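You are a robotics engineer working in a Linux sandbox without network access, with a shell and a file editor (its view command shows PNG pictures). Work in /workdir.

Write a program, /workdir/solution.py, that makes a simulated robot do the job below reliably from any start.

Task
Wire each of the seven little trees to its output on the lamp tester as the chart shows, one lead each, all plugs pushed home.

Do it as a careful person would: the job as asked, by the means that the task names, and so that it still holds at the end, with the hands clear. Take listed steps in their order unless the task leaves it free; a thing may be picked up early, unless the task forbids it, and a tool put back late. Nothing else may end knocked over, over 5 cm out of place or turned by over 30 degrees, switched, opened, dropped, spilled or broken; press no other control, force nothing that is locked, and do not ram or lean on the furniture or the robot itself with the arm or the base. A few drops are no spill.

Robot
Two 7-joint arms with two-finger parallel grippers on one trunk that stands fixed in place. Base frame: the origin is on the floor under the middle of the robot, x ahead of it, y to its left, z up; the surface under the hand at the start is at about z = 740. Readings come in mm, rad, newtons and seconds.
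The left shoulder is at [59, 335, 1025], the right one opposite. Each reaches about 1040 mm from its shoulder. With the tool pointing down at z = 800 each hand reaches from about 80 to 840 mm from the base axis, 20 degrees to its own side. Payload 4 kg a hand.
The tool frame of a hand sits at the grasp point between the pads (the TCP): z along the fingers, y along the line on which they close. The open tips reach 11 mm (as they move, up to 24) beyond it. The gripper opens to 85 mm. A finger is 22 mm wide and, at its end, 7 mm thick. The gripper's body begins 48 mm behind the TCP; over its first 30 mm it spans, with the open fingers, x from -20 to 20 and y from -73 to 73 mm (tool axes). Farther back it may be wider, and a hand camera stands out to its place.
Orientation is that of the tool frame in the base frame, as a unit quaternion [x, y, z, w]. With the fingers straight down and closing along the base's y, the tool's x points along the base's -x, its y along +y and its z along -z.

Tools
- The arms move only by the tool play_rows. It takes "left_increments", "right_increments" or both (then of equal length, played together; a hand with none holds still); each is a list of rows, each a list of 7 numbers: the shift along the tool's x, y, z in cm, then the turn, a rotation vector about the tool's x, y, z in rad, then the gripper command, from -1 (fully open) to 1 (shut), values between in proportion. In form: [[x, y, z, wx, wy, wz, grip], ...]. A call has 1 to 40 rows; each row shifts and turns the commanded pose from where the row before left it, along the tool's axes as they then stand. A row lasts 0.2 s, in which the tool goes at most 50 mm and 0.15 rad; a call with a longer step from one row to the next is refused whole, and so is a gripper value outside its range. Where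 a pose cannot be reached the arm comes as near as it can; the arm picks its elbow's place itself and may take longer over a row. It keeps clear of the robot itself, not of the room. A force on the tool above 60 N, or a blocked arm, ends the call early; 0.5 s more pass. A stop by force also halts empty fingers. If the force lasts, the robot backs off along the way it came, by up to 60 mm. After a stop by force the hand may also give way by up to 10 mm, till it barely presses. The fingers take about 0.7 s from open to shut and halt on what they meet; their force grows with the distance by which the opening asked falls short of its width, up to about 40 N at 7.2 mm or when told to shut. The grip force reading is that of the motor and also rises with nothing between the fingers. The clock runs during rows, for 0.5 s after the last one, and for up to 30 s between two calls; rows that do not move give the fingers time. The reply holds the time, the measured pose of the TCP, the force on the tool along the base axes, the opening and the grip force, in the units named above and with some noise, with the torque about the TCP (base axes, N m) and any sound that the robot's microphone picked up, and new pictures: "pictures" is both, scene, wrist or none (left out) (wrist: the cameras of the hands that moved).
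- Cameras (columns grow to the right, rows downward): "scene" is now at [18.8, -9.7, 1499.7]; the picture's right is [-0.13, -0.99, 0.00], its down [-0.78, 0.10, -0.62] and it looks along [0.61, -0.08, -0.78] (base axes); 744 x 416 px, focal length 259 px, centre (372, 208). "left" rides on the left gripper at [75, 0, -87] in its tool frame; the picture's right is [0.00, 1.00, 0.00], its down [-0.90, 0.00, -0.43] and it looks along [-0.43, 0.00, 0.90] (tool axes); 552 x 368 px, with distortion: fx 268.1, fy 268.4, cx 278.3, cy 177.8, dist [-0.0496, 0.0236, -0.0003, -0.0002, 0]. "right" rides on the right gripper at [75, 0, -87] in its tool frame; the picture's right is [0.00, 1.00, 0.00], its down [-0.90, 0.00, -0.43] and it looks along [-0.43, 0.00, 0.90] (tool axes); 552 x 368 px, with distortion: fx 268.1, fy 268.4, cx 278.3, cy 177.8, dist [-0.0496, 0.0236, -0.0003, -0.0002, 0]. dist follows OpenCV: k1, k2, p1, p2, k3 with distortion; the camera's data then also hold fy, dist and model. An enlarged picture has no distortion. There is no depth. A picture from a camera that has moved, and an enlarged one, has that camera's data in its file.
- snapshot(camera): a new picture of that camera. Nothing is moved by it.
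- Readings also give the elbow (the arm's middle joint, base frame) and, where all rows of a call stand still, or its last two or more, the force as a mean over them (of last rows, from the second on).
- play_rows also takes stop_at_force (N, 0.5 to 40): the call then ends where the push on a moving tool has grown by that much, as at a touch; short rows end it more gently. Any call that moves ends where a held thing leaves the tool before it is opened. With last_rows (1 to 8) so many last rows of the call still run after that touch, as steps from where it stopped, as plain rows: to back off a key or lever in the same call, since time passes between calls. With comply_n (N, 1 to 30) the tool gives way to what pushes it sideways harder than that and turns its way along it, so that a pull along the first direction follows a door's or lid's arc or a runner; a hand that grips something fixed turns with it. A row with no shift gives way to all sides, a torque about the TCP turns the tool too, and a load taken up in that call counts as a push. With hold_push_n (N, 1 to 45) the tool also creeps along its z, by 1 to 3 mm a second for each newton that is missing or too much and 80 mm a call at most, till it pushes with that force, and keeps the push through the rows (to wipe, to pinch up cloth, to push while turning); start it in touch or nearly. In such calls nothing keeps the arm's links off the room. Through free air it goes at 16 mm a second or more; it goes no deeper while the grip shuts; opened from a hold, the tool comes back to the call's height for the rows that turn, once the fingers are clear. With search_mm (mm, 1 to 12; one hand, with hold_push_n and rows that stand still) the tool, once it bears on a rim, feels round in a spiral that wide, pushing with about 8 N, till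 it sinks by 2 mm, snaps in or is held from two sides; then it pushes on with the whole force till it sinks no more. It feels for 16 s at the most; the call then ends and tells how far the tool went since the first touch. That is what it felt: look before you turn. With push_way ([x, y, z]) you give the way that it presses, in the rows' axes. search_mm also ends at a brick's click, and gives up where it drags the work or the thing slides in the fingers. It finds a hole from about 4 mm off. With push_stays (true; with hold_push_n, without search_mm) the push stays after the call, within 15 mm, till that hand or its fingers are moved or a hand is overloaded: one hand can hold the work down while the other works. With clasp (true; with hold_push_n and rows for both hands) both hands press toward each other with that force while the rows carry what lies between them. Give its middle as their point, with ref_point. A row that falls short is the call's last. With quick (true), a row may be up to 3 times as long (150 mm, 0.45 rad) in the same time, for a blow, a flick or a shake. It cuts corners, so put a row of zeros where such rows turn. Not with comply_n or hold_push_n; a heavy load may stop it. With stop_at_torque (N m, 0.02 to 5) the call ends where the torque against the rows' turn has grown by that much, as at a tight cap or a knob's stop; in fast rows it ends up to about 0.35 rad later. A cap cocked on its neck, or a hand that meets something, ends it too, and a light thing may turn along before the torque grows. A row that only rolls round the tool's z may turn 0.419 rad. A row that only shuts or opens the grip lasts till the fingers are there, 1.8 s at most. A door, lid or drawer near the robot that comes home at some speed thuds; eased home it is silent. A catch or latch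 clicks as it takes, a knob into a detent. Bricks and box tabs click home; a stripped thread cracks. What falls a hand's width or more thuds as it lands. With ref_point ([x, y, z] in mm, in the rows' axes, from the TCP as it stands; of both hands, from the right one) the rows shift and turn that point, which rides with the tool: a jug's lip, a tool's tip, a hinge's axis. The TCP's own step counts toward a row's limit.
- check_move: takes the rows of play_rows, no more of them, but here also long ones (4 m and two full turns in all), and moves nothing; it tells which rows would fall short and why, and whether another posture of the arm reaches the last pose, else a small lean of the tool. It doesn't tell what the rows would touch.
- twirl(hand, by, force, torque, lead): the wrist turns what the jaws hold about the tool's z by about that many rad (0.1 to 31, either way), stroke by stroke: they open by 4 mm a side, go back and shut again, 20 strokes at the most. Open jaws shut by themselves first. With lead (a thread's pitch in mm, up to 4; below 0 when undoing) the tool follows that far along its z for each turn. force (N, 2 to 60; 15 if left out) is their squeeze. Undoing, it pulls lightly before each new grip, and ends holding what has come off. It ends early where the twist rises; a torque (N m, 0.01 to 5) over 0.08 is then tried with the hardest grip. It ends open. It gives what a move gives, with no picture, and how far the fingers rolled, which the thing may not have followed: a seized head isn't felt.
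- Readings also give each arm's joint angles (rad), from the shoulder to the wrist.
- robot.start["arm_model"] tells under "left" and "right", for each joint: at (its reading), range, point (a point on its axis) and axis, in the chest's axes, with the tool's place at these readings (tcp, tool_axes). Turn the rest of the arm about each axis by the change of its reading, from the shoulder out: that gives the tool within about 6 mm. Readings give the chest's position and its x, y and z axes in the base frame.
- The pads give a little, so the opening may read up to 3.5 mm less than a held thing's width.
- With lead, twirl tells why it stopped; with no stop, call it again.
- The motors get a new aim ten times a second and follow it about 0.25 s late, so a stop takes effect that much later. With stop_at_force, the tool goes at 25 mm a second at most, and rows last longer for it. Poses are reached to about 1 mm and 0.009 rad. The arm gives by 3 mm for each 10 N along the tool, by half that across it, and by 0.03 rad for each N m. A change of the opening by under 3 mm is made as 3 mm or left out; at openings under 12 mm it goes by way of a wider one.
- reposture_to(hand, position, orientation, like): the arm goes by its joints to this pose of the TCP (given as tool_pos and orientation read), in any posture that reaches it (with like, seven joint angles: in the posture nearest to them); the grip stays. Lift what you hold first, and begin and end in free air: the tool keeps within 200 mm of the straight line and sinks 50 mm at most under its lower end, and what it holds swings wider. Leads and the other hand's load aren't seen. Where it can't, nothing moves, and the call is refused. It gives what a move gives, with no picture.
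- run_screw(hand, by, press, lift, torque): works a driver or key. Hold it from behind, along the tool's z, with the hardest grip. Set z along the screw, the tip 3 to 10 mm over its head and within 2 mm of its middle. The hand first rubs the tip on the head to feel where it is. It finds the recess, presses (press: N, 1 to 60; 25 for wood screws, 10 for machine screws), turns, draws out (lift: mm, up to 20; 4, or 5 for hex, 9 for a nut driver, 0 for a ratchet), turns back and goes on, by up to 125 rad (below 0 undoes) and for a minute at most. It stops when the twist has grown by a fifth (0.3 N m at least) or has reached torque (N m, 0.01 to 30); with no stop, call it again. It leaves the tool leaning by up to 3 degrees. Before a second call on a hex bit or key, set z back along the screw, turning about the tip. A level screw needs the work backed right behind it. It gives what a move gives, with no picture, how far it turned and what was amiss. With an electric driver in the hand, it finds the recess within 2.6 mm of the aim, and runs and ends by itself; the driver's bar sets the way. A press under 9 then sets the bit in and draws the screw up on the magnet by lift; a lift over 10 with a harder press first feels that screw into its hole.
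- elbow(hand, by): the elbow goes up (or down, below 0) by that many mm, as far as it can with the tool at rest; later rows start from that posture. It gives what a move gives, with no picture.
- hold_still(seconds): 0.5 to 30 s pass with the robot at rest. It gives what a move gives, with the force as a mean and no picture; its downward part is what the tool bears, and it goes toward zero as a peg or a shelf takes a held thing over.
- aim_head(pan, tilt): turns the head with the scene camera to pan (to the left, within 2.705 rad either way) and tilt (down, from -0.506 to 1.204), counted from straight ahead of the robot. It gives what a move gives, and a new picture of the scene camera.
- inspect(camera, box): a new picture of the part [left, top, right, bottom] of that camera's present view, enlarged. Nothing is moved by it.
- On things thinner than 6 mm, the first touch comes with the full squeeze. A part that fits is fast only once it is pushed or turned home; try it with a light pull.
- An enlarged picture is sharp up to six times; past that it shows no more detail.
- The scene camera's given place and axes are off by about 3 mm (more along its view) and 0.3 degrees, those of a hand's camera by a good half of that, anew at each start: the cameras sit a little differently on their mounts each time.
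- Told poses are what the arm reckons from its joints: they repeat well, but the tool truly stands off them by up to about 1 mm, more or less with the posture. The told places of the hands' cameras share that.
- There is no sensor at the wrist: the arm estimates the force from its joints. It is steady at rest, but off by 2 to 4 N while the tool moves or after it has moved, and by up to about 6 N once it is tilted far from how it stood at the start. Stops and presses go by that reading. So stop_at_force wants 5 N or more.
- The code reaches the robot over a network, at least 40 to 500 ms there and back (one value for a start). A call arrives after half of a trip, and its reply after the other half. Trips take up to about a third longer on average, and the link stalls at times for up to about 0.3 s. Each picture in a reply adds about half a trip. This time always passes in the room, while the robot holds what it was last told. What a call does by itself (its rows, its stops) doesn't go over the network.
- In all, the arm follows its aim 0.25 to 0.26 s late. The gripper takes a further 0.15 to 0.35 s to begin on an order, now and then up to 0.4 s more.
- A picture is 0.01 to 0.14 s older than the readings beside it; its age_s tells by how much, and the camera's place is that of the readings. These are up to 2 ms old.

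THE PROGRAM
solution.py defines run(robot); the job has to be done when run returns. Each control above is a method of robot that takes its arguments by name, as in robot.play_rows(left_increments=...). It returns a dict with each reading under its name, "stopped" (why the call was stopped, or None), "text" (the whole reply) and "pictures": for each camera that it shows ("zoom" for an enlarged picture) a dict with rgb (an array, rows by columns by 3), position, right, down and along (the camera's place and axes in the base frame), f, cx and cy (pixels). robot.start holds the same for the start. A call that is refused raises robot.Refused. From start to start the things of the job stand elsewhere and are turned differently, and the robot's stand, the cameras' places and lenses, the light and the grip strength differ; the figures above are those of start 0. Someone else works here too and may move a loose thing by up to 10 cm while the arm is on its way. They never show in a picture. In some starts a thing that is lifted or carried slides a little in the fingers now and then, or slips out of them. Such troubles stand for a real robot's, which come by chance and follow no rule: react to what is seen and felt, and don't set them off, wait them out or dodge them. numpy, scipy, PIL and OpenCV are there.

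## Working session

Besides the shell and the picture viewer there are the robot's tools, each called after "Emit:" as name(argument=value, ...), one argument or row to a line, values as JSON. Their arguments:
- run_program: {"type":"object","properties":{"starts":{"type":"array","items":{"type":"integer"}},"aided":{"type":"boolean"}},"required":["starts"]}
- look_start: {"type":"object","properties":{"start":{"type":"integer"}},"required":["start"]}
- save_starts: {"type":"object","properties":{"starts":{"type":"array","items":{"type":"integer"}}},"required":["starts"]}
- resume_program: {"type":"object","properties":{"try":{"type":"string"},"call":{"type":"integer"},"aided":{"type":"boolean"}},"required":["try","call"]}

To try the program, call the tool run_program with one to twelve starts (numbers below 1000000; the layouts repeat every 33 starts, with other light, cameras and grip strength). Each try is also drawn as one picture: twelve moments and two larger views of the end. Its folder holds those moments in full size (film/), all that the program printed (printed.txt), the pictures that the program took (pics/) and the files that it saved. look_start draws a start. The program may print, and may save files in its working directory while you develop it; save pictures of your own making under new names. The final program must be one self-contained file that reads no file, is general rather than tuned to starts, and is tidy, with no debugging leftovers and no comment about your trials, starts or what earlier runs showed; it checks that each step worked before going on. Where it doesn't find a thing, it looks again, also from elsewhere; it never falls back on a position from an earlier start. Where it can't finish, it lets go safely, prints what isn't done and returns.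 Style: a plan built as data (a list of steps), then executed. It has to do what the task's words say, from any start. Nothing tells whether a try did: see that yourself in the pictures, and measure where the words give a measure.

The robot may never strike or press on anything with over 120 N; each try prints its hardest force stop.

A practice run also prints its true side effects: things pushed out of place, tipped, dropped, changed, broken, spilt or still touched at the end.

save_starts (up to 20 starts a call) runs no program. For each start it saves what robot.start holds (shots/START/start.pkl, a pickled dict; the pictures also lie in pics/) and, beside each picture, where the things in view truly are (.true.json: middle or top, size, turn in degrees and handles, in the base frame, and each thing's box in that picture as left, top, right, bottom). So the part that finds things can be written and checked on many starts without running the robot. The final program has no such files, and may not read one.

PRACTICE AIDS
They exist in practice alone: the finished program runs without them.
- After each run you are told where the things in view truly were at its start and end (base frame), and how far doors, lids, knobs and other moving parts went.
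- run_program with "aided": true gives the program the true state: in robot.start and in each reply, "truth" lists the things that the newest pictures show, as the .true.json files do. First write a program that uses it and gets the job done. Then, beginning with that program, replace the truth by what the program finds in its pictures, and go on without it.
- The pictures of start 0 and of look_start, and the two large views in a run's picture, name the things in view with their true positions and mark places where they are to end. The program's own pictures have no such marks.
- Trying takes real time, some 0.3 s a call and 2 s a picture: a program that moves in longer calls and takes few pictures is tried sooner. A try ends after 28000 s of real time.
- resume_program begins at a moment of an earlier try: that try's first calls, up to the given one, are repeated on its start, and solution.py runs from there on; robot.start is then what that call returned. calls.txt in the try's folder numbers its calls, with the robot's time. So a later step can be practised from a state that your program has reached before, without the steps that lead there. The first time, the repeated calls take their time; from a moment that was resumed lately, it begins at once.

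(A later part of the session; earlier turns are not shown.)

View /workdir/tmp/m.png

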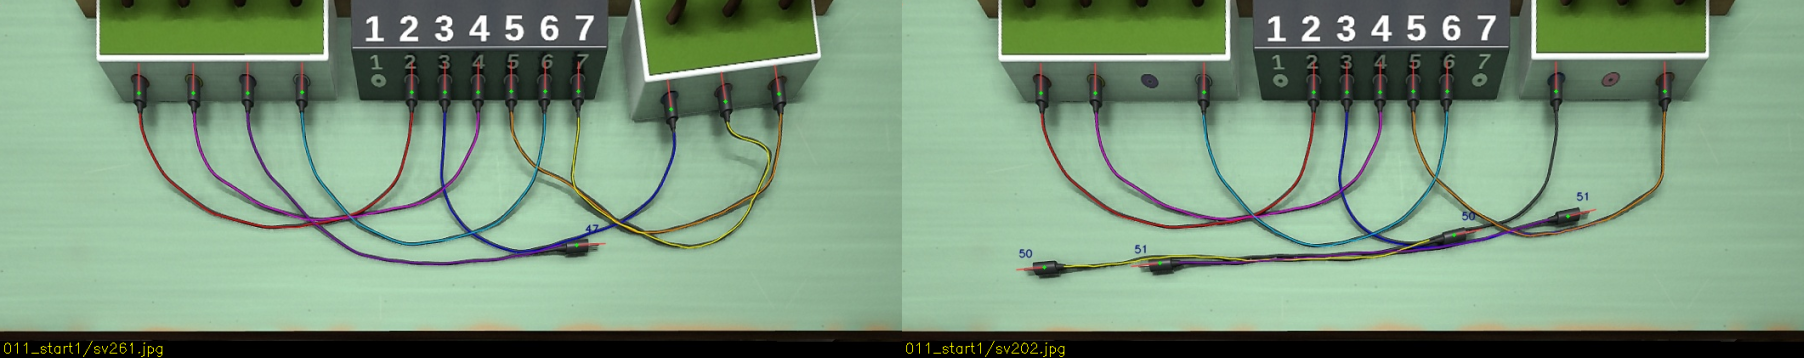

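```bash
cd /workdir; ls; wc -l src/*; cat src/a_head.py src/b_boxes.py
```

```text
build.sh
pics
runs
shots
solution.py
src
start0
tmp
  155 src/a_head.py
  223 src/b_boxes.py
  202 src/c_leads.py
  180 src/d_hands.py
  210 src/e_choices.py
  295 src/f_job.py
   71 src/z_debug.py
 1336 total
"""Wire each little tree to its output on the lamp tester, as the chart shows.

The head camera finds the boxes, reads the chart and follows every cord from plug to
plug. The hands move one plug at a time, aim by their own cameras and push until the
plug snaps home. Lengths are in mm, angles in rad. A yaw is the way in which a pin points.
"""
from dataclasses import dataclass, field, replace
from functools import lru_cache
from itertools import combinations

import cv2
import numpy as np
from scipy import ndimage
from scipy.optimize import linear_sum_assignment
from scipy.spatial import cKDTree
from scipy.spatial.transform import Rotation

# The things of the job. Places along a plug count from the middle of its body.
TABLE = 740.0
PLUG_RADIUS = 7.0
PLUG_Z = TABLE + PLUG_RADIUS
CORD_Z = TABLE + 2.0
SOCKET_Z = TABLE + 30.0
RING_RADIUS = 8.0
BODY_END, PIN_END, CONE_END = 13.0, 27.0, -23.0
CORD_LENGTH, CORD_STRIDE = 441.0, 7.0
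TROUGH_TOP, TREE_TOP = TABLE + 55.0, TABLE + 165.0
LEADS_DEPTH = 320.0
LEADS_HALF_WIDTH = 600.0

# The hands. Heights are those of the grasp point between the pads.
FINGER_TIPS, FINGER_WIDTH, FINGER_THICKNESS = 24.0, 22.0, 7.0
GRASP_Z = TABLE + FINGER_TIPS + 1.0
CARRY_Z = TABLE + 78.0
HOVER_Z = TABLE + 110.0
GRIP_AT = -3.5
OPEN, PINCH, SHUT = 21.0, 13.0, 0.0
TRIES = 8

UP = np.array([0.0, 0.0, 1.0])


class Mishap(Exception):
    """A step did not go as it should; it may be tried again after a new look."""


# ---------------------------------------------------------------- geometry and pictures

def ahead(yaw):
    return np.array([np.cos(yaw), np.sin(yaw), 0.0])


def leftward(yaw):
    return ahead(yaw + np.pi / 2)


def wrap(angle):
    return (angle + np.pi) % (2 * np.pi) - np.pi


def at_height(point, z):
    return np.array([point[0], point[1], z], float)


def local(points, origin, yaw):
    """Level coordinates (ahead, leftward) of points in a frame that stands at origin."""
    frame = np.array([ahead(yaw)[:2], leftward(yaw)[:2]])
    return (np.asarray(points)[..., :2] - origin[:2]) @ frame.T


def project(cam, points):
    """Pixels (column, row) of base-frame points."""
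    axes = np.array([cam["right"], cam["down"], cam["along"]], np.float32)
    q = (np.asarray(points, np.float32) - np.asarray(cam["position"], np.float32)) @ axes.T
    depth = np.maximum(q[..., 2], 1.0)
    x, y = q[..., 0] / depth, q[..., 1] / depth
    if "dist" in cam:
        k1, k2, p1, p2, k3 = (float(k) for k in cam["dist"])
        r2 = np.minimum(x * x + y * y, 4.0)
        gain = 1 + r2 * (k1 + r2 * (k2 + r2 * k3))
        x, y = (x * gain + 2 * p1 * x * y + p2 * (r2 + 2 * x * x),
                y * gain + 2 * p2 * x * y + p1 * (r2 + 2 * y * y))
    return np.stack([cam["cx"] + cam["f"] * x, cam["cy"] + cam.get("fy", cam["f"]) * y], -1)


def slide_to_height(points, eye, z):
    """Where the lines of sight from eye through points meet the height z."""
    rays = np.asarray(points, float) - eye
    return eye + rays * ((z - eye[2]) / rays[..., 2:])


class View:
    """A plane as some pictures show it: pixel (row, col) is origin + row*down + col*right."""

    def __init__(self, cams, origin, down, right, shape):
        self.origin, self.down, self.right = origin, down, right
        self.step = np.linalg.norm(right)
        self.eye = np.asarray(cams[0]["position"], float)
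        points = self.place(*np.indices(shape, np.float32))
        self.rgb = np.zeros((*shape, 3), np.float32)
        best = np.zeros(shape, np.float32)
        for cam in cams:
            u, v = np.moveaxis(project(cam, points).astype(np.float32), -1, 0).copy()
            height, width = cam["rgb"].shape[:2]
            margin = np.minimum(np.minimum(u, width - 1 - u), np.minimum(v, height - 1 - v))
            part = cv2.remap(np.asarray(cam["rgb"], np.float32), u, v, cv2.INTER_LINEAR)
            np.copyto(self.rgb, part, where=(margin > best)[..., None])
            best = np.maximum(best, margin)
        self.seen = best > 0

    @classmethod
    def level(cls, cams, origin, yaw, along, across, step=1.0):
        """The level plane through origin, over two ranges of the frame that stands there."""
        corner = origin + along[1] * ahead(yaw) + across[1] * leftward(yaw)
        shape = [int((high - low) / step) + 1 for low, high in (along, across)]
        return cls(cams, corner, -step * ahead(yaw), -step * leftward(yaw), shape)

    @classmethod
    def upright(cls, cams, origin, yaw, half_height, half_width, step):
        """The upright plane through origin that faces a pin with this yaw."""
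        corner = origin + half_height * UP + half_width * leftward(yaw)
        shape = [int(2 * half / step) + 1 for half in (half_height, half_width)]
        return cls(cams, corner, -step * UP, -step * leftward(yaw), shape)

    def place(self, rows, cols):
        return self.origin + np.multiply.outer(rows, self.down) + np.multiply.outer(cols, self.right)

    def pixel(self, points):
        """(rows, cols) of points in the plane; a level plane also takes them without z."""
        n = np.shape(points)[-1]
        offset = points - self.origin[:n]
        return np.array([offset @ axis[:n] / (axis @ axis) for axis in (self.down, self.right)])

    def sample(self, image, points, order=1, outside=0.0):
        return ndimage.map_coordinates(image, self.pixel(points), order=order, cval=outside)


def blur(image, sigma):
    return cv2.GaussianBlur(image, (0, 0), sigma)


def peaks(image, spacing, floor):
    """(rows, cols) of the local maxima above floor."""
    return np.nonzero((image >= cv2.dilate(image, np.ones((spacing, spacing)))) & (image > floor))


def grid(*ranges):
    """All combinations of the values in the ranges, one a row."""
    return np.stack(np.meshgrid(*ranges, indexing="ij"), -1).reshape(-1, len(ranges))


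def span(low, high, step):
    return np.arange(low, high + step / 2, step)


# ---------------------------------------------------------------- boxes and their sockets

@dataclass(eq=False)
class Box:
    """The tester or a trough. Its place is the middle of its row of sockets."""
    name: str
    count: int
    pitch: float
    width: float
    top: float
    has_trees: bool
    depth: float = 100.0
    place: np.ndarray = None
    yaw: float = 0.0
    looks: np.ndarray = None
    filled: set = field(default_factory=set)

    def offsets(self):
        return self.pitch * ((self.count - 1) / 2 - np.arange(self.count))

    def socket(self, index):
        return self.place + self.offsets()[index] * leftward(self.yaw)

    def corners(self):
        return np.array([at_height(self.place + a * ahead(self.yaw) + b * leftward(self.yaw), z)
                         for a, b, z in grid([0, self.depth], [-self.width / 2, self.width / 2],
                                             [TABLE, self.top])])

    def holds(self, points, margin):
        """Which points lie in the box or among its trees, or within margin of them."""
        inward, across = np.moveaxis(local(points, self.place, self.yaw), -1, 0)
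        top = np.where(self.has_trees & (inward > 35 - margin), TREE_TOP, self.top)
        return ((inward > -margin) & (inward < self.depth + margin)
                & (abs(across) < self.width / 2 + margin) & (points[..., 2] < top + margin))


@dataclass(frozen=True)
class Socket:
    box: Box
    index: int

    @property
    def place(self):
        return self.box.socket(self.index)

    @property
    def filled(self):
        return self.index in self.box.filled

    def __str__(self):
        return f"socket {self.index + 1} of the {self.box.name}"


def new_boxes():
    return [Box("tester", 7, 38.0, 276.0, TABLE + 70, False),
            Box("long trough", 4, 62.0, 258.0, TROUGH_TOP, True),
            Box("short trough", 3, 62.0, 196.0, TROUGH_TOP, True)]


def ring_map(view):
    """How much each point of an upright view looks like the middle of a socket's ring."""
    step = view.step
    image = blur(np.log(view.rgb + 12), 0.5 / step)
    gx, gy = (cv2.Sobel(image, cv2.CV_32F, *d) / (8 * step) for d in ((1, 0), (0, 1)))
    total = np.zeros(image.shape[:2], np.float32)
    turns = np.linspace(0, np.pi, 8, endpoint=False)
    for turn in turns:
        c, s = float(np.cos(turn)), float(np.sin(turn))
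        radial = np.linalg.norm(c * gx + s * gy, axis=2)
        tangent = np.linalg.norm(c * gy - s * gx, axis=2)
        edge = blur((radial - tangent) / (radial + tangent + 0.06), 0.6 / step)
        for radius, weight in ((RING_RADIUS, 0.7), (2.3, 0.3)):
            for side in (-radius / step, radius / step):
                shift = np.float32([[1, 0, -side * c], [0, 1, -side * s]])
                total += weight * cv2.warpAffine(edge, shift, total.shape[::-1])
    return total / (2 * len(turns))


def ring_scores(view, rings, points):
    """The ring map at points of the sockets' height, seen through the upright view."""
    normal = np.cross(view.down, view.right)
    rays = points - view.eye
    through = view.eye + rays * ((view.origin - view.eye) @ normal / (rays @ normal))[..., None]
    return view.sample(rings, through)


def top_view(cams, box, place, yaw, margin):
    """The front strip of a box's top, as it would look at this place."""
    half = box.width / 2 + 6 + margin
    return View.level(cams, at_height(place, box.top), yaw, (-8 - margin, 42 + margin), (-half, half))


def find_boxes(cams, middle):
    """The three boxes near middle, known by their rows of empty rings; None if one is missing."""
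    view = View.upright(cams, at_height(middle, SOCKET_Z), 0.0, 170, LEADS_HALF_WIDTH, 0.7)
    rings = ring_map(view)
    spots = slide_to_height(view.place(*peaks(rings, 15, 0.22)), view.eye, SOCKET_Z)
    boxes = new_boxes()
    for box in boxes:
        if not len(spots):
            return None
        yaws = span(-0.55, 0.55, 0.005)
        lefts = np.array([leftward(yaw) for yaw in yaws])
        middles = spots[:, None, None] - box.offsets()[:, None, None] * lefts
        sockets = middles[..., None, :] + box.offsets()[:, None] * lefts[:, None]
        scores = ring_scores(view, rings, sockets)
        fit = scores.mean(-1) + 0.3 * scores.min(-1)
        best = np.unravel_index(fit.argmax(), fit.shape)
        if fit[best] < 0.3:
            return None
        near = sockets[best][:, None] + grid(span(-2.5, 2.5, 0.25), span(-2.5, 2.5, 0.25), [0])
        found = near[np.arange(box.count), ring_scores(view, rings, near).argmax(1)]
        left = box.offsets() @ found
        box.place, box.yaw = found.mean(0), np.arctan2(-left[0], left[1])
        box.looks = top_view(cams, box, box.place, box.yaw, 0).rgb
        spots = spots[abs(local(spots, box.place, box.yaw)[:, 1]) > box.width / 2]
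    return boxes


def follow_box(cams, box):
    """Find a box again by the look of its top. Returns False if it is not to be seen."""
    def best_match(place, yaws, margin):
        matches = []
        for yaw in yaws:
            view = top_view(cams, box, place, yaw, margin)
            _, score, _, (col, row) = cv2.minMaxLoc(
                cv2.matchTemplate(view.rgb, box.looks, cv2.TM_CCOEFF_NORMED))
            matches.append((score, place + (row - margin) * view.down + (col - margin) * view.right, yaw))
        return max(matches, key=lambda match: match[0])

    score, place, yaw = best_match(box.place, box.yaw + span(-0.01, 0.01, 0.005), 4)
    if score < 0.93:
        score, place, yaw = best_match(box.place, box.yaw + span(-0.48, 0.48, 0.04), 125)
        score, place, yaw = best_match(place, yaw + span(-0.03, 0.03, 0.005), 6)
    if score < 0.6:
        return False
    box.place, box.yaw = place, yaw
    return True


def ring_colour(cams, socket):
    """The colour of a tree's ring, against the white of its trough."""
    view = View.upright(cams, socket.place, socket.box.yaw, 14, 14, 0.5)
    radius = np.hypot(*(np.indices(view.seen.shape) - 28)) / 2
    return (np.median(view.rgb[(radius > 3.5) & (radius < 6.5)], 0)
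            / np.median(view.rgb[(radius > 11) & (radius < 14)], 0))


# ---------------------------------------------------------------- the chart

GLYPHS = {
    1: "..### ##### ..### ..### ..### ..### ..###",
    2: ".###. ##.## ##.## ..##. .##.. ##... #####",
    3: ".###. ##.## ...## ..##. ...## ##.## .###.",
    4: "..##. .###. .###. ##.#. ##.#. ##### ...#.",
    5: "##### ##... ####. ##.## ...## ##.## .###.",
    6: ".###. ##.## ##... ##### ##.## ##.## .###.",
    7: "##### ...## ...## ..##. .##.. .##.. .##..",
}


def blobs_on_paper(rgb, mask):
    """The blobs of a mask that have white paper all round: (middle, points, colour against it)."""
    count, labels, stats, middles = cv2.connectedComponentsWithStats(mask.astype(np.uint8))
    bright = np.percentile(rgb.min(2), 95)
    found = []
    for k in range(1, count):
        if stats[k, cv2.CC_STAT_AREA] < 100:
            continue
        blob = (labels == k).astype(np.uint8)
        rim = cv2.dilate(blob, np.ones((11, 11))) > cv2.dilate(blob, np.ones((5, 5)))
        paper = np.percentile(rgb[rim], 40, axis=0)
        if paper.min() > 0.65 * bright and paper.min() > 0.75 * paper.max():
            found.append((middles[k], np.argwhere(blob)[:, ::-1], np.median(rgb[blob > 0], 0) / paper))
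    return found


def even_row(blobs, count):
    """The heaviest row of so many evenly spaced blobs, from left to right; None if there is none."""
    middles = np.array([blob[0] for blob in blobs]).reshape(-1, 2)
    rows = []
    for first, last in combinations(middles[np.argsort(middles[:, 0])], 2):
        misses = np.linalg.norm(np.linspace(first, last, count)[:, None] - middles, axis=2)
        if misses.min(1).max() < 0.25 * (last[0] - first[0]) / (count - 1):
            rows.append([blobs[k] for k in misses.argmin(1)])
    return max(rows, key=lambda row: min(len(blob[1]) for blob in row), default=None)


def read_chart(cam):
    """The chart's columns as (colour of the tree, number of its output); None if unclear."""
    rgb = blur(np.asarray(cam["rgb"], np.float32) + 1, 0.6)
    value = rgb.max(2)
    dark = value < 0.55 * cv2.morphologyEx(value, cv2.MORPH_CLOSE, np.ones((25, 25)))
    digits = even_row([blob for blob in blobs_on_paper(rgb, dark) if np.ptp(blob[2]) < 0.12], len(GLYPHS))
    if digits is None:
        return None
    middles = np.array([blob[0] for blob in digits])
    row = (middles[-1] - middles[0]) / (len(digits) - 1)
    pitch = np.linalg.norm(row)

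    tinted = cv2.morphologyEx((rgb.min(2) < 0.72 * value).astype(np.uint8), cv2.MORPH_OPEN,
                              np.ones((int(pitch / 4),) * 2))
    discs = {}
    for middle, points, colour in blobs_on_paper(rgb, tinted):
        k = int(np.argmin(abs((middles - middle) @ row)))
        if 0.2 < len(points) / pitch ** 2 < 0.7 and 1.5 < (middles[k] - middle)[1] / pitch < 4:
            discs[k] = middle, colour
    if len(discs) < len(digits) - 1:
        return None
    rises = np.polyfit(list(discs), [middles[k] - discs[k][0] for k in discs], 1)

    glyphs = np.array([[c == "#" for c in text if c != " "] for text in GLYPHS.values()], float)
    likeness = []
    for k, (_, points, _) in enumerate(digits):
        upright = np.linalg.solve(np.array([row, rises[0] * k + rises[1]]).T, points.T)
        shape = np.histogram2d(upright[1], upright[0], bins=(7, 5))[0].ravel()
        likeness.append([np.corrcoef(shape, glyph)[0, 1] for glyph in glyphs])
    columns, numbers = linear_sum_assignment(-np.array(likeness))
    if np.array(likeness)[columns, numbers].min() < 0.45:
        return None
    return [(discs[k][1] if k in discs else np.ones(3), list(GLYPHS)[n]) for k, n in zip(columns, numbers)]
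```

```bash
cd /workdir; cat src/c_leads.py
```

```text
# ---------------------------------------------------------------- plugs and cords

@dataclass(eq=False)
class Plug:
    """An end of a lead, loose on the table or in a socket."""
    place: np.ndarray
    yaw: float
    socket: Socket = None
    doubtful: bool = False
    partner: "Plug" = None
    cord: np.ndarray = None
    sureness: float = 0.0

    def point(self, along, across=0.0):
        return (self.place + np.multiply.outer(along, ahead(self.yaw))
                + np.multiply.outer(across, leftward(self.yaw)))


class TableView(View):
    """The table from above, with maps of where it is hidden by cords and by plugs."""

    def mapped(self, boxes):
        behind = np.zeros(self.seen.shape, np.uint8)
        for box in boxes:
            outline = self.pixel(slide_to_height(box.corners(), self.eye, self.origin[2]))[::-1].T
            cv2.fillConvexPoly(behind, cv2.convexHull(np.int32(outline.round())), 1)
        red, green, blue = np.moveaxis(blur(self.rgb + 1, 0.6 / self.step), -1, 0)
        tint = green - (red + blue) / 2
        clear = self.seen & (behind == 0)
        lit = clear & (green >= np.percentile(green[clear], 50))
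        bare_tint, bare_green = (self.background(image) for image in (tint, green))
        bare_tint = np.maximum(bare_tint, 1)
        self.light = green / bare_green
        on_table = blur(np.float32(clear & (bare_tint > 0.2 * np.median(tint[lit]))), 1 / self.step)
        self.on_table = on_table > 0.5
        self.cords = np.clip(1 - tint / bare_tint, 0, 1) * self.on_table
        self.grey = np.clip(1 - tint / green / np.median((tint / green)[lit]), 0, 1) * self.seen
        return self

    def background(self, image):
        size = int(27 / self.step) | 1
        filled = cv2.morphologyEx(blur(image, 1.5 / self.step), cv2.MORPH_CLOSE, np.ones((size, size)))
        return blur(filled, 2 / self.step)

    def outline(self, image, places, yaws, along, across):
        """The mean of a map over points of a plug's outline, for plugs at many places and yaws."""
        axis = np.stack([np.cos(yaws), np.sin(yaws), 0 * yaws], -1)
        side = np.cross(axis, places - self.eye)
        side /= np.linalg.norm(side, axis=-1, keepdims=True)
        a, b = grid(along, across).T[..., None]
        points = places[:, None] + a * axis[:, None] + b * side[:, None]
        return self.sample(image, slide_to_height(points, self.eye, self.origin[2])).mean(-1)

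    def body_fit(self, places, yaws):
        inside = self.outline(self.grey, places, yaws, span(-11, 11, 4.4), [-4.5, -1.5, 1.5, 4.5])
        beside = self.outline(self.grey, places, yaws, span(-11, 11, 4.4), [-7.5, 7.5])
        beyond = self.outline(self.grey, places, yaws, [-18, -15, 15, 18], [-5.5, 5.5])
        ends = self.outline(self.grey, places, yaws, [-22, -19, -16, 16, 19, 22], [0])
        return inside - 0.4 * beside - 0.4 * beyond + 0.3 * ends

    def pin_fit(self, places, yaws):
        """How much the end ahead looks like a pin: bright, thin and without a cord."""
        return (self.outline(self.light, places, yaws, span(17, 23, 2), [-1, 0, 1])
                - self.outline(self.grey, places, yaws, span(15, 19, 2), [-2, 2])
                - self.outline(self.cords, places, yaws, span(31, 43, 3), [-2, 0, 2]))

    def plugs(self):
        """The plugs in the view. One whose pin is not plain is doubtful, and may be listed both ways round."""
        solid = blur(self.grey * self.cords * (self.light < 0.8), 4.5 / self.step)
        found = []
        for place in self.place(*peaks(solid, int(9 / self.step) | 1, 0.33)):
            yaw = 0.0
            for shift, turn in ((4.0, np.pi / 2), (1.5, 0.2), (0.6, 0.06)):
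                tries = grid(*[np.linspace(-shift, shift, 5)] * 2, [0], np.linspace(-turn, turn, 13 if turn > 1 else 7))
                fits = self.body_fit(place + tries[:, :3], yaw + tries[:, 3])
                place, yaw = place + tries[fits.argmax(), :3], yaw + tries[fits.argmax(), 3]
            found.append((fits.max(), place, yaw))
        plugs = []
        for fit, place, yaw in sorted(found, key=lambda item: -item[0]):
            apart = [abs(local(place, other.place, other.yaw)) / [20, 11] for other in plugs]
            if fit > 0.68 and all(gap.max() > 1 for gap in apart):
                ways = wrap(np.array([yaw, yaw + np.pi]))
                pins = self.pin_fit(np.array([place, place]), ways)
                plugs += [Plug(place, way, doubtful=pin < -0.35 or np.ptp(pins) < 0.5)
                          for way, pin in zip(ways, pins) if pin > pins.max() - 0.5]
        return plugs


def seated_plug(socket):
    return Plug(socket.place - BODY_END * ahead(socket.box.yaw), socket.box.yaw, socket)


def follow_cords(view, plugs):
    """For each two plugs, the cost and course of the likeliest cord between them."""
    stride, turns = CORD_STRIDE, np.array([0, -0.06, 0.06, -0.14, 0.14, -0.27, 0.27, -0.45, 0.45, -0.7, 0.7])
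    astray = np.where(view.on_table, 3 * (1 - blur(view.cords, 0.8 / view.step) / 0.85).clip(0, 1) ** 2, 1.2)
    tails = np.array([slide_to_height(plug.point(CONE_END), view.eye, view.origin[2]) for plug in plugs])
    tails = tails[:, 0] + 1j * tails[:, 1]
    yaws = np.array([plug.yaw for plug in plugs])
    seated = np.array([plug.socket is not None for plug in plugs], int)

    source, side = grid(np.arange(len(plugs)), np.arange(-4, 5)).T
    place = tails[source] + 1j * side * np.exp(1j * yaws[source])
    heading, cost = yaws[source] + np.pi, 0.05 * side ** 2
    history = [(place, source)]
    best = np.full((len(plugs), len(plugs)), np.inf)
    ends = {}
    for n in range(1, int((CORD_LENGTH + 90) / stride)):
        before = np.repeat(np.arange(len(place)), len(turns))
        turn = np.tile(turns, len(place))
        source, heading = source[before], heading[before] + turn
        move = stride * np.exp(1j * heading)
        place = place[before] + move
        cost = cost[before] + 9 * turn ** 2
        for point in (place, place - move / 2):
            cost += view.sample(astray, np.stack([point.real, point.imag], -1), outside=1.2) / 2
        least = np.full(len(plugs), np.inf)
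        np.minimum.at(least, source, cost)
        keep = np.flatnonzero(cost < least[source] + 9)
        keep = keep[np.argsort(cost[keep])]
        cell = np.int64([source[keep], place[keep].real / 3, place[keep].imag / 2.5, heading[keep] / 0.2]).T
        keep = keep[np.unique(cell @ [1 << 48, 1 << 32, 1 << 16, 1], return_index=True)[1]]
        keep = keep[np.argsort(cost[keep] - least[source[keep]])[:250 * len(plugs)]]
        source, place, heading, cost = source[keep], place[keep], heading[keep], cost[keep]
        history.append((place, before[keep]))

        if n * stride < CORD_LENGTH:
            for k in np.flatnonzero(cost == least[source]):
                if view.sample(astray, np.array([[place[k].real, place[k].imag]]), outside=1.2) < 0.5 > cost[k] / n:
                    ends[source[k], None] = n, k, 0
        gap = (tails - place[:, None]) * np.exp(-1j * yaws)
        for k, target in np.argwhere((abs(gap.real) <= stride) & (abs(gap.imag) < 7)):
            raised = seated[source[k]] + seated[target]
            excess = n * stride + gap[k, target].real - (CORD_LENGTH + 15 * raised)
            total = (cost[k] + 0.1 * gap[k, target].imag ** 2 + 9 * wrap(heading[k] - yaws[target]) ** 2
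                     + 0.5 * (excess / (6 + 5 * raised)) ** 2)
            if total < best[source[k], target]:
                best[source[k], target], ends[source[k], target] = total, (n, k, excess)

    courses = {}
    for pair, (n, k, excess) in ends.items():
        course = []
        for place, before in history[n::-1]:
            course.append([place[k].real, place[k].imag])
            k = before[k]
        courses[pair] = slide_to_height(np.insert(course[::-1], 2, view.origin[2], 1), view.eye, CORD_Z)
        EXCESS[pair] = excess
    return best, courses

EXCESS = {}

def cheapest_pairing(costs, alone):
    """The cheapest way to pair the ends, given what each costs if left alone: (cost, pairs)."""
    @lru_cache(maxsize=None)
    def solve(rest):
        if not rest:
            return 0.0, ()
        options = [(solve(rest[1:])[0] + alone[rest[0]], solve(rest[1:])[1])]
        for k, other in enumerate(rest[1:], 1):
            if costs[rest[0], other] < alone[rest[0]] + alone[other]:
                cost, pairs = solve(rest[1:k] + rest[k + 1:])
                options.append((cost + costs[rest[0], other], pairs + ((rest[0], other),)))
        return min(options)

    return solve(tuple(range(len(costs))))


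def pair_plugs(view, plugs, known):
    """Give each plug its partner, its cord and how sure that is; known are the sockets wired together.

    Returns the plugs without the doubtful ones that no cord leads to.
    """
    if not plugs:
        return []
    alone = [6.0 if plug.doubtful else 26.0 for plug in plugs]
    one_way, courses = follow_cords(view, plugs)
    costs = np.minimum(one_way, one_way.T)
    np.fill_diagonal(costs, np.inf)
    index = {plug.socket: k for k, plug in enumerate(plugs) if plug.socket}
    for i, j in combinations(index.values(), 2):
        costs[i, j] = costs[j, i] = np.inf
    for i, j in ((index[a], index[b]) for a, b in known if a in index and b in index):
        costs[[i, j]] = costs[:, [i, j]] = np.inf
        costs[i, j] = costs[j, i] = 0
    for k, plug in enumerate(plugs):
        plug.cord = courses.get((k, None), plug.point([CONE_END]))
    total, pairs = cheapest_pairing(costs, alone)
    for i, j in pairs:
        without = costs.copy()
        without[i, j] = without[j, i] = np.inf
        sureness = cheapest_pairing(without, alone)[0] - total
        if one_way[j, i] < one_way[i, j]:
            i, j = j, i
        course = courses.get((i, j))
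        for plug, partner, order in ((plugs[i], plugs[j], 1), (plugs[j], plugs[i], -1)):
            plug.partner, plug.sureness = partner, sureness
            if one_way[i, j] < 60:
                plug.cord = course[::order]
            plug.cost, plug.excess = one_way[i, j], EXCESS.get((i, j))
    return [plug for plug in plugs if plug.partner or not plug.doubtful]
```

```bash
cd /workdir; cat src/d_hands.py src/e_choices.py
```

```text
# ---------------------------------------------------------------- the hands

FINGERS_DOWN = np.diag([-1.0, 1.0, -1.0])

# Points on the outside of a hand that stands open for a plug, and of its camera, in the tool frame.
HULL = np.concatenate(
    [grid([-x, 0, x], [-y, 0, y], [z]) for z, x, y in (
        (24, 11, 17), (16, 11, 21), (3, 11, 22), (-10, 11, 23), (-18, 13, 33), (-27, 14, 42), (-33, 16, 45),
        (-39, 16, 49), (-45, 20, 52), (-55, 20, 58), (-66, 20, 64), (-90, 36, 45), (-130, 36, 45))]
    + [grid([55, 95], [-25, 25], [-70, -105])])


@dataclass(frozen=True)
class Pose:
    """A place of the tool. Its camera is behind it; lean rolls it about the way ahead."""
    place: np.ndarray
    yaw: float
    lean: float = 0.0
    pitch: float = 0.0

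    @property
    def axes(self):
        return Rotation.from_euler("ZXY", [self.yaw, self.lean, self.pitch]).as_matrix() @ FINGERS_DOWN

    def moved(self, forward=0.0, left=0.0, up=0.0):
        return replace(self, place=self.place + forward * ahead(self.yaw) + left * leftward(self.yaw) + up * UP)

    def drawn_back(self, distance):
        return replace(self, place=self.place - distance * self.axes[:, 2])

    def at(self, z):
        return replace(self, place=at_height(self.place, z))

    def hull(self):
        return self.place + HULL @ self.axes.T

    def clear_of(self, boxes, margin=3.0):
        return not any(box.holds(self.hull(), margin).any() for box in boxes)

    def steps_to(self, goal, stride):
        start, end = (np.array([*p.place, p.yaw, p.lean, p.pitch]) for p in (self, goal))
        change = end - start
        count = int(max(np.linalg.norm(change[:3]) / stride, np.linalg.norm(change[3:]) / 0.14)) + 1
        return [Pose(v[:3], *v[3:]) for v in np.linspace(start, end, count + 1)[1:]]


class Hand:
    """An arm with its gripper and camera."""

    def __init__(self, robot, name):
        self.robot, self.name = robot, name
        self.side = 1 if name == "left" else -1
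        self.shoulder = np.array([59.0, 335.0 * self.side, 1025.0])
        self.home = Pose(np.array([380.0, 470.0 * self.side, 990.0]), self.side * np.pi / 2)
        self.reply = robot.start
        self.opening = self.width
        self.depth = GRASP_Z - PLUG_Z  # how far beyond the grasp point the held plug's axis lies
        self.camera_shift = 0.0
        self.bias = np.zeros(3)  # where this hand sees things, less where the head sees them

    def own_yaw(self, yaw):
        """The same yaw, counted within the range through which this wrist turns."""
        middle = 1.96 * self.side
        return middle + wrap(yaw - middle)

    def reaches(self, pose):
        wrist = pose.place - 310 * pose.axes[:, 2]
        return (258 < np.linalg.norm(wrist - self.shoulder) < 722
                and -0.42 < self.side * self.own_yaw(pose.yaw) < 4.3)

    @property
    def pose(self):
        axes = Rotation.from_quat(self.reply[f"{self.name}_orientation"]).as_matrix()
        yaw, lean, pitch = Rotation.from_matrix(axes @ FINGERS_DOWN).as_euler("ZXY")
        return Pose(np.array(self.reply[f"{self.name}_tool_pos"], float), self.own_yaw(yaw), lean, pitch)

    @property
    def width(self):
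        return self.reply[f"{self.name}_grip_width"]

    @property
    def holds(self):
        return self.opening == SHUT and self.width > 1.5

    @property
    def holds_plug(self):
        return self.opening == SHUT and 12.3 < self.width < 15.0

    @property
    def camera(self):
        cam = self.reply["pictures"][self.name]
        return {**cam, "position": cam["position"] + self.camera_shift * np.asarray(cam["right"])}

    def rows(self, goals, stride, rest):
        grip = 1 - 2 * min(self.opening, 85) / 85
        path = [self.pose]
        for goal in goals:
            path += path[-1].steps_to(replace(goal, yaw=self.own_yaw(goal.yaw)), stride)
        return [[*(a.axes.T @ (b.place - a.place) / 10).tolist(),
                 *Rotation.from_matrix(a.axes.T @ b.axes).as_rotvec().tolist(), grip]
                for a, b in zip(path, path[1:])] + [[0.0] * 6 + [grip]] * rest

    def play(self, rows, look=False, **options):
        """Play rows; returns why they were stopped, or None."""
        for first in range(0, len(rows), 40):
            pictures = "wrist" if look and first + 40 >= len(rows) else "none"
            self.reply = self.robot.play_rows(**{f"{self.name}_increments": rows[first:first + 40]},
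                                              pictures=pictures, **options)
            if self.reply["stopped"]:
                break
        return self.reply["stopped"]

    def move(self, *goals, stride=45.0, look=False):
        """Go through free air by way of these poses, and make sure of arriving."""
        stopped = self.play(self.rows(goals, stride, rest=2), look)
        if stopped:
            raise Mishap(f"the {self.name} hand was stopped: {stopped}")
        if (np.linalg.norm(self.pose.place - goals[-1].place) > 5
                or np.linalg.norm(self.pose.axes - goals[-1].axes) > 0.08):
            raise Mishap(f"the {self.name} hand fell short of its aim")

    def feel(self, *goals, force=6.0):
        """Go slowly by way of these poses; returns whether a touch ended the move."""
        return bool(self.play(self.rows(goals, 5.0, rest=0), stop_at_force=force))

    def set_opening(self, opening):
        self.opening = opening
        self.play(self.rows([], 0, rest=2))

    def push(self, force, search=None):
        """Push straight ahead; returns whether a plug was heard to snap home."""
        options = {"search_mm": search} if search else {}
        self.play(self.rows([], 0, rest=10), hold_push_n=force, push_way=[-1, 0, 0], **options)
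        return any("heard" in line and "snap" in line for line in self.reply["text"].splitlines())

    def park(self):
        """Rise along the fingers, clear of the trees, and go out of the head camera's view."""
        pose = self.pose
        if np.linalg.norm(pose.place - self.home.place) > 10:
            out = pose.drawn_back(max(0.0, HOVER_Z - pose.place[2]))
            over = replace(out, place=at_height(out.place - [40, 0, 0], max(out.place[2], TREE_TOP + 45)))
            self.move(out, over, self.home)


def held_plug(hand):
    """How far the plug in a hand sits ahead of the grasp point, as its camera sees it.

    The fingers centre the plug, so the camera's sideways error is also taken from this.
    """
    pose, cam = hand.pose, hand.camera
    x, y, z = pose.axes.T
    step, back, half = 0.25, 10.0, 20.0
    view = View([cam], pose.place + hand.depth * z + back * x - half * y, -step * x, step * y, (220, 161))
    image = np.log(view.rgb.mean(2) + 25)
    strip = image[:, 20:-20]
    likeness = cv2.matchTemplate(image, np.ascontiguousarray(strip[:, ::-1]), cv2.TM_CCOEFF_NORMED)[0]
    off = (likeness.argmax() - 20) * step / 2
    hand.camera_shift -= off
    beside_pin = abs(abs(np.arange(161) * step - half - off) - 4.2) < 1.1
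    rise = np.gradient(ndimage.gaussian_filter1d(image[:, beside_pin].mean(1), 3))
    return rise.argmax() * step - back - 16.0


def find_socket(hand, socket):
    """Where the hand's camera sees this socket, by the empty rings of its box."""
    box = socket.box
    guess = socket.place + hand.bias
    view = View.upright([hand.camera], guess, box.yaw, 24, 95, 0.5)
    rings = ring_map(view)
    empty = np.array([box.socket(k) - socket.place for k in range(box.count)
                      if k not in box.filled and abs(k - socket.index) * box.pitch < 80])
    shifts = grid(span(-14, 14, 0.5), span(-10, 10, 0.25)) @ np.array([ahead(box.yaw), leftward(box.yaw)])
    scores = ring_scores(view, rings, guess + shifts[:, None] + empty).clip(0)
    best = (scores ** 2).sum(1).argmax()
    LOG("rings", scores[best], shifts[best])
    if scores[best].max() < 0.27:
        raise Mishap(f"{socket} is not where it was")
    return guess + shifts[best]


# ---------------------------------------------------------------- what to take, and how

@dataclass
class Scene:
    """What one look of the head camera showed."""
    boxes: list
    view: TableView
    plugs: list
    setbacks: list

    def seated(self, socket):
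        return next(plug for plug in self.plugs if plug.socket == socket)

    def others(self, plug):
        """All other plugs and the cords of the other leads, as level points with their radius."""
        parts = [np.zeros((0, 3))]
        for other in self.plugs:
            if other is not plug:
                parts.append(np.c_[other.point(span(-22, 26, 4))[:, :2], [4, 4, 4] + [7] * 6 + [5, 2, 2, 2]])
                if other is not plug.partner:
                    parts.append(cord_points(other.cord))
        return np.concatenate(parts)

    def setbacks_near(self, place):
        """How often a try to take hold of something here has failed."""
        return sum(np.linalg.norm((place - other)[:2]) < 12 for other in self.setbacks)

    def depth(self, points):
        """How far points lie in front of the row of boxes."""
        return np.mean([box.place[0] for box in self.boxes]) - np.asarray(points)[..., 0]


def cord_points(cord):
    points = np.concatenate([cord, (cord[1:] + cord[:-1]) / 2])
    return np.c_[points[:, :2], np.full(len(points), CORD_Z - TABLE)]


def room_for_fingers(others, place, yaw, opening):
    """The gap between fingers that come down here and the nearest of the other things."""
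    beyond = abs(local(others, place, yaw)) - [FINGER_WIDTH / 2, opening / 2 + FINGER_THICKNESS]
    return np.min(beyond.max(1) - others[:, 2], initial=50.0)


@dataclass
class Grasp:
    """The fingers come down at landing along the plug, and from there slide to its body.

    Beside a box the hand leans away from it; the table then leaves a shallower hold.
    """
    hand: Hand
    plug: Plug
    landing: float
    opening: float
    lean: float
    backs_out: bool = False
    cost: float = 0.0

    @property
    def depth(self):
        lift = 1 + (OPEN / 2 + FINGER_THICKNESS) * abs(np.sin(self.lean)) * 0.8
        return FINGER_TIPS - (PLUG_RADIUS - lift) / np.cos(self.lean)

    @property
    def firm(self):
        return abs(self.lean) < 0.22

    def pose(self, along):
        return Pose(self.plug.point(along), self.plug.yaw, self.lean).drawn_back(self.depth)


def plan_grasp(scene, plug, hand):
    """How this hand can take a loose plug without catching another cord; None if it cannot."""
    others = np.r_[scene.others(plug), cord_points(plug.cord[12:])]
    along, across = local(others, plug.place, plug.yaw).T
    crossings = along[abs(across) < 6]

    def crossed(low, high):
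        return bool(((crossings > low) & (crossings < high)).any())

    def possible(pose):
        return (hand.reaches(pose) and hand.reaches(replace(pose, lean=0.0).at(HOVER_Z))
                and pose.clear_of(scene.boxes))

    setbacks = scene.setbacks_near(plug.place)
    options = []
    for landing, opening, usable, cost in ((GRIP_AT, OPEN, True, 0), (-36, 13, not crossed(-28, -12), 25),
                                           (41, 3, not crossed(12, 32), 30)):
        room = room_for_fingers(others, plug.point(landing), plug.yaw, opening)
        if usable and room > -2 and setbacks < 2:
            leaning = (Grasp(hand, plug, landing, opening, lean) for lean in (0, -0.1, 0.1, -0.2, 0.2, -0.3, 0.3))
            grasp = next((g for g in leaning if possible(g.pose(landing)) and possible(g.pose(GRIP_AT))), None)
            if grasp:
                grasp.backs_out = landing <= GRIP_AT and crossed(-14, 30)
                grasp.cost = cost + 20 * max(0.0, 2 - room) + 100 * abs(grasp.lean) + 50 * (setbacks + plug.doubtful)
                options.append(grasp)
    return min(options, key=lambda grasp: grasp.cost, default=None)


def seated_pose(place, yaw, lean, depth=GRASP_Z - PLUG_Z, forward=-GRIP_AT):
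    """The pose of a hand whose plug, held so deep and so far ahead, is home in a socket at this place."""
    return Pose(place - (BODY_END + forward) * ahead(yaw), yaw, lean).drawn_back(depth)


def plan_lean(hand, socket, filled):
    """The least lean with which this hand reaches a socket between the plugs; None if there is none."""
    box = socket.box
    neighbours = np.array([box.socket(k) - BODY_END * ahead(box.yaw) for k in filled if k != socket.index])
    for lean in -hand.side * span(0, 0.75, 0.05):
        pose = seated_pose(socket.place, box.yaw, lean)
        if hand.reaches(pose.moved(12)):
            gaps = np.linalg.norm(pose.hull()[:, None] - neighbours.reshape(-1, 3), axis=2)
            return lean if np.all(gaps > PLUG_RADIUS + 4) else None
    return None


def trailing_end(plug, socket):
    """Where a plug's partner will lie once the plug is in this socket, and the slack between them."""
    anchor = socket.place - 75 * ahead(socket.box.yaw)
    way = (plug.partner.place - anchor) * [1, 1, 0]
    slack = CORD_LENGTH - 35 - np.linalg.norm(way)
    if slack > 0:
        return Plug(plug.partner.place, plug.partner.yaw), slack
    return Plug(plug.partner.place + slack * way / np.linalg.norm(way), np.arctan2(way[1], way[0])), 0.0


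def choose_first_plug(scene, hands, sockets):
    """The best (grasp, socket) with which to begin a connection; None if no plug can be taken."""
    left, right = sorted(sockets, key=lambda socket: -socket.place[1])
    options = []
    for plug in (plug for plug in scene.plugs if plug.socket is None):
        for hand, socket, other in ((hands[0], left, hands[1]), (hands[1], right, hands[0])):
            grasp = plan_grasp(scene, plug, hand)
            if grasp is None or not grasp.firm or plan_lean(hand, socket, socket.box.filled) is None:
                continue
            cost = grasp.cost + np.mean(scene.depth(plug.cord))
            if plug.partner is None:
                cost += 250
            else:
                end, slack = trailing_end(plug, socket)
                room = room_for_fingers(scene.others(plug), end.place, end.yaw, OPEN) if slack else 0.0
                cost += 0.5 * slack + 4 * max(0.0, -room)
                pose = Pose(at_height(end.place, GRASP_Z), end.yaw)
                cost += 150 * (not other.reaches(pose.at(HOVER_Z))) + 25 * (not pose.clear_of(scene.boxes, -12))
            options.append((cost, grasp, socket))
    return min(options, key=lambda option: option[0])[1:] if options else None


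def choose_grasp(scene, hands, plug, socket=None):
    """The best grasp of this plug, fit for plugging it in if a socket is given; None if there is none."""
    options = []
    for hand in hands:
        grasp = plan_grasp(scene, plug, hand)
        lean = plan_lean(hand, socket, socket.box.filled) if socket else 0.0
        if grasp and lean is not None and (grasp.firm or socket is None):
            options.append((grasp.cost + 60 * abs(lean) + 20 * abs(hand.own_yaw(plug.yaw)), grasp))
    return min(options, key=lambda option: option[0])[1] if options else None


def choose_spot(scene, plug, hands):
    """A free spot on the table, away from where this plug lay, that all these hands reach."""
    others = cKDTree(np.r_[scene.others(plug)[:, :2], [[0.0, 0.0]]])
    anchor = plug.cord[-1] if plug.partner and plug.partner.socket else plug.cord[len(plug.cord) * 2 // 3]
    front = scene.depth(np.zeros(3))
    spots = grid(front - span(70, 250, 15), span(-500, 500, 15), [PLUG_Z])
    ways = spots - anchor
    yaws = np.arctan2(ways[:, 1], ways[:, 0])
    axes = spots[:, None] + span(-45, 30, 15)[:, None] * np.stack([np.cos(yaws), np.sin(yaws), 0 * yaws], -1)[:, None]
    room = others.query(axes[..., :2])[0].min(1)
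    free = ndimage.distance_transform_edt(scene.view.on_table) * scene.view.step
    edge = scene.view.sample(free, axes).min(1)
    reach, travel = np.linalg.norm(ways, axis=1), np.linalg.norm(spots - plug.place, axis=1)
    costs = 8 * (35 - room).clip(0) + 8 * (35 - edge).clip(0) + 0.3 * travel + 0.5 * abs(reach - 330)
    costs += 1000 * ((travel < 60) | (reach > CORD_LENGTH - 50))
    for k in np.argsort(costs):
        pose = Pose(at_height(spots[k], GRASP_Z), yaws[k])
        if all(hand.reaches(pose) and hand.reaches(pose.at(HOVER_Z)) for hand in hands) and pose.clear_of(scene.boxes, 15):
            return pose
    raise Mishap("there is no free spot on the table")


def choose_tug(scene, hands, plug, far_end):
    """Where to pinch a plug's cord and where to pull it: (hand, from, to); None if nowhere.

    The pull draws out the plug itself, or with far_end the other end of its cord.
    """
    others, options = scene.others(plug), []
    cord = plug.cord[::-1] if far_end else plug.cord
    held = plug.socket if far_end else plug.partner and plug.partner.socket
    for k in range(4, len(cord) - (12 if held else 4)):
        way = cord[k + 2] - cord[k - 2]
        heading = np.arctan2(way[1], way[0])
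        room = room_for_fingers(others, cord[k], heading, PINCH)
        if room < -1:
            continue
        cost = k + 4 * max(0.0, 5 - room) + 40 * scene.setbacks_near(cord[k])
        for swerve in (0, -0.5, 0.5, -1.0, 1.0):
            goal = cord[k] + 75 * ahead(heading + swerve)
            if held and np.linalg.norm(goal - cord[-1]) > 0.85 * CORD_STRIDE * (len(cord) - k):
                continue
            if 60 < scene.depth(goal) < 255:
                options += [(cost + 12 * abs(swerve) + 0.4 * max(0.0, 120 - scene.depth(goal)) + abs(hand.own_yaw(yaw)),
                             hand, Pose(at_height(cord[k], GRASP_Z), yaw), Pose(at_height(goal, GRASP_Z), yaw))
                            for hand in hands for yaw in (heading, heading + np.pi)]
    for _, hand, start, end in sorted(options, key=lambda option: option[0]):
        if all(hand.reaches(pose) and hand.reaches(pose.at(HOVER_Z)) and pose.clear_of(scene.boxes, 1)
               for pose in (start, end)):
            return hand, start, end
    return None
```

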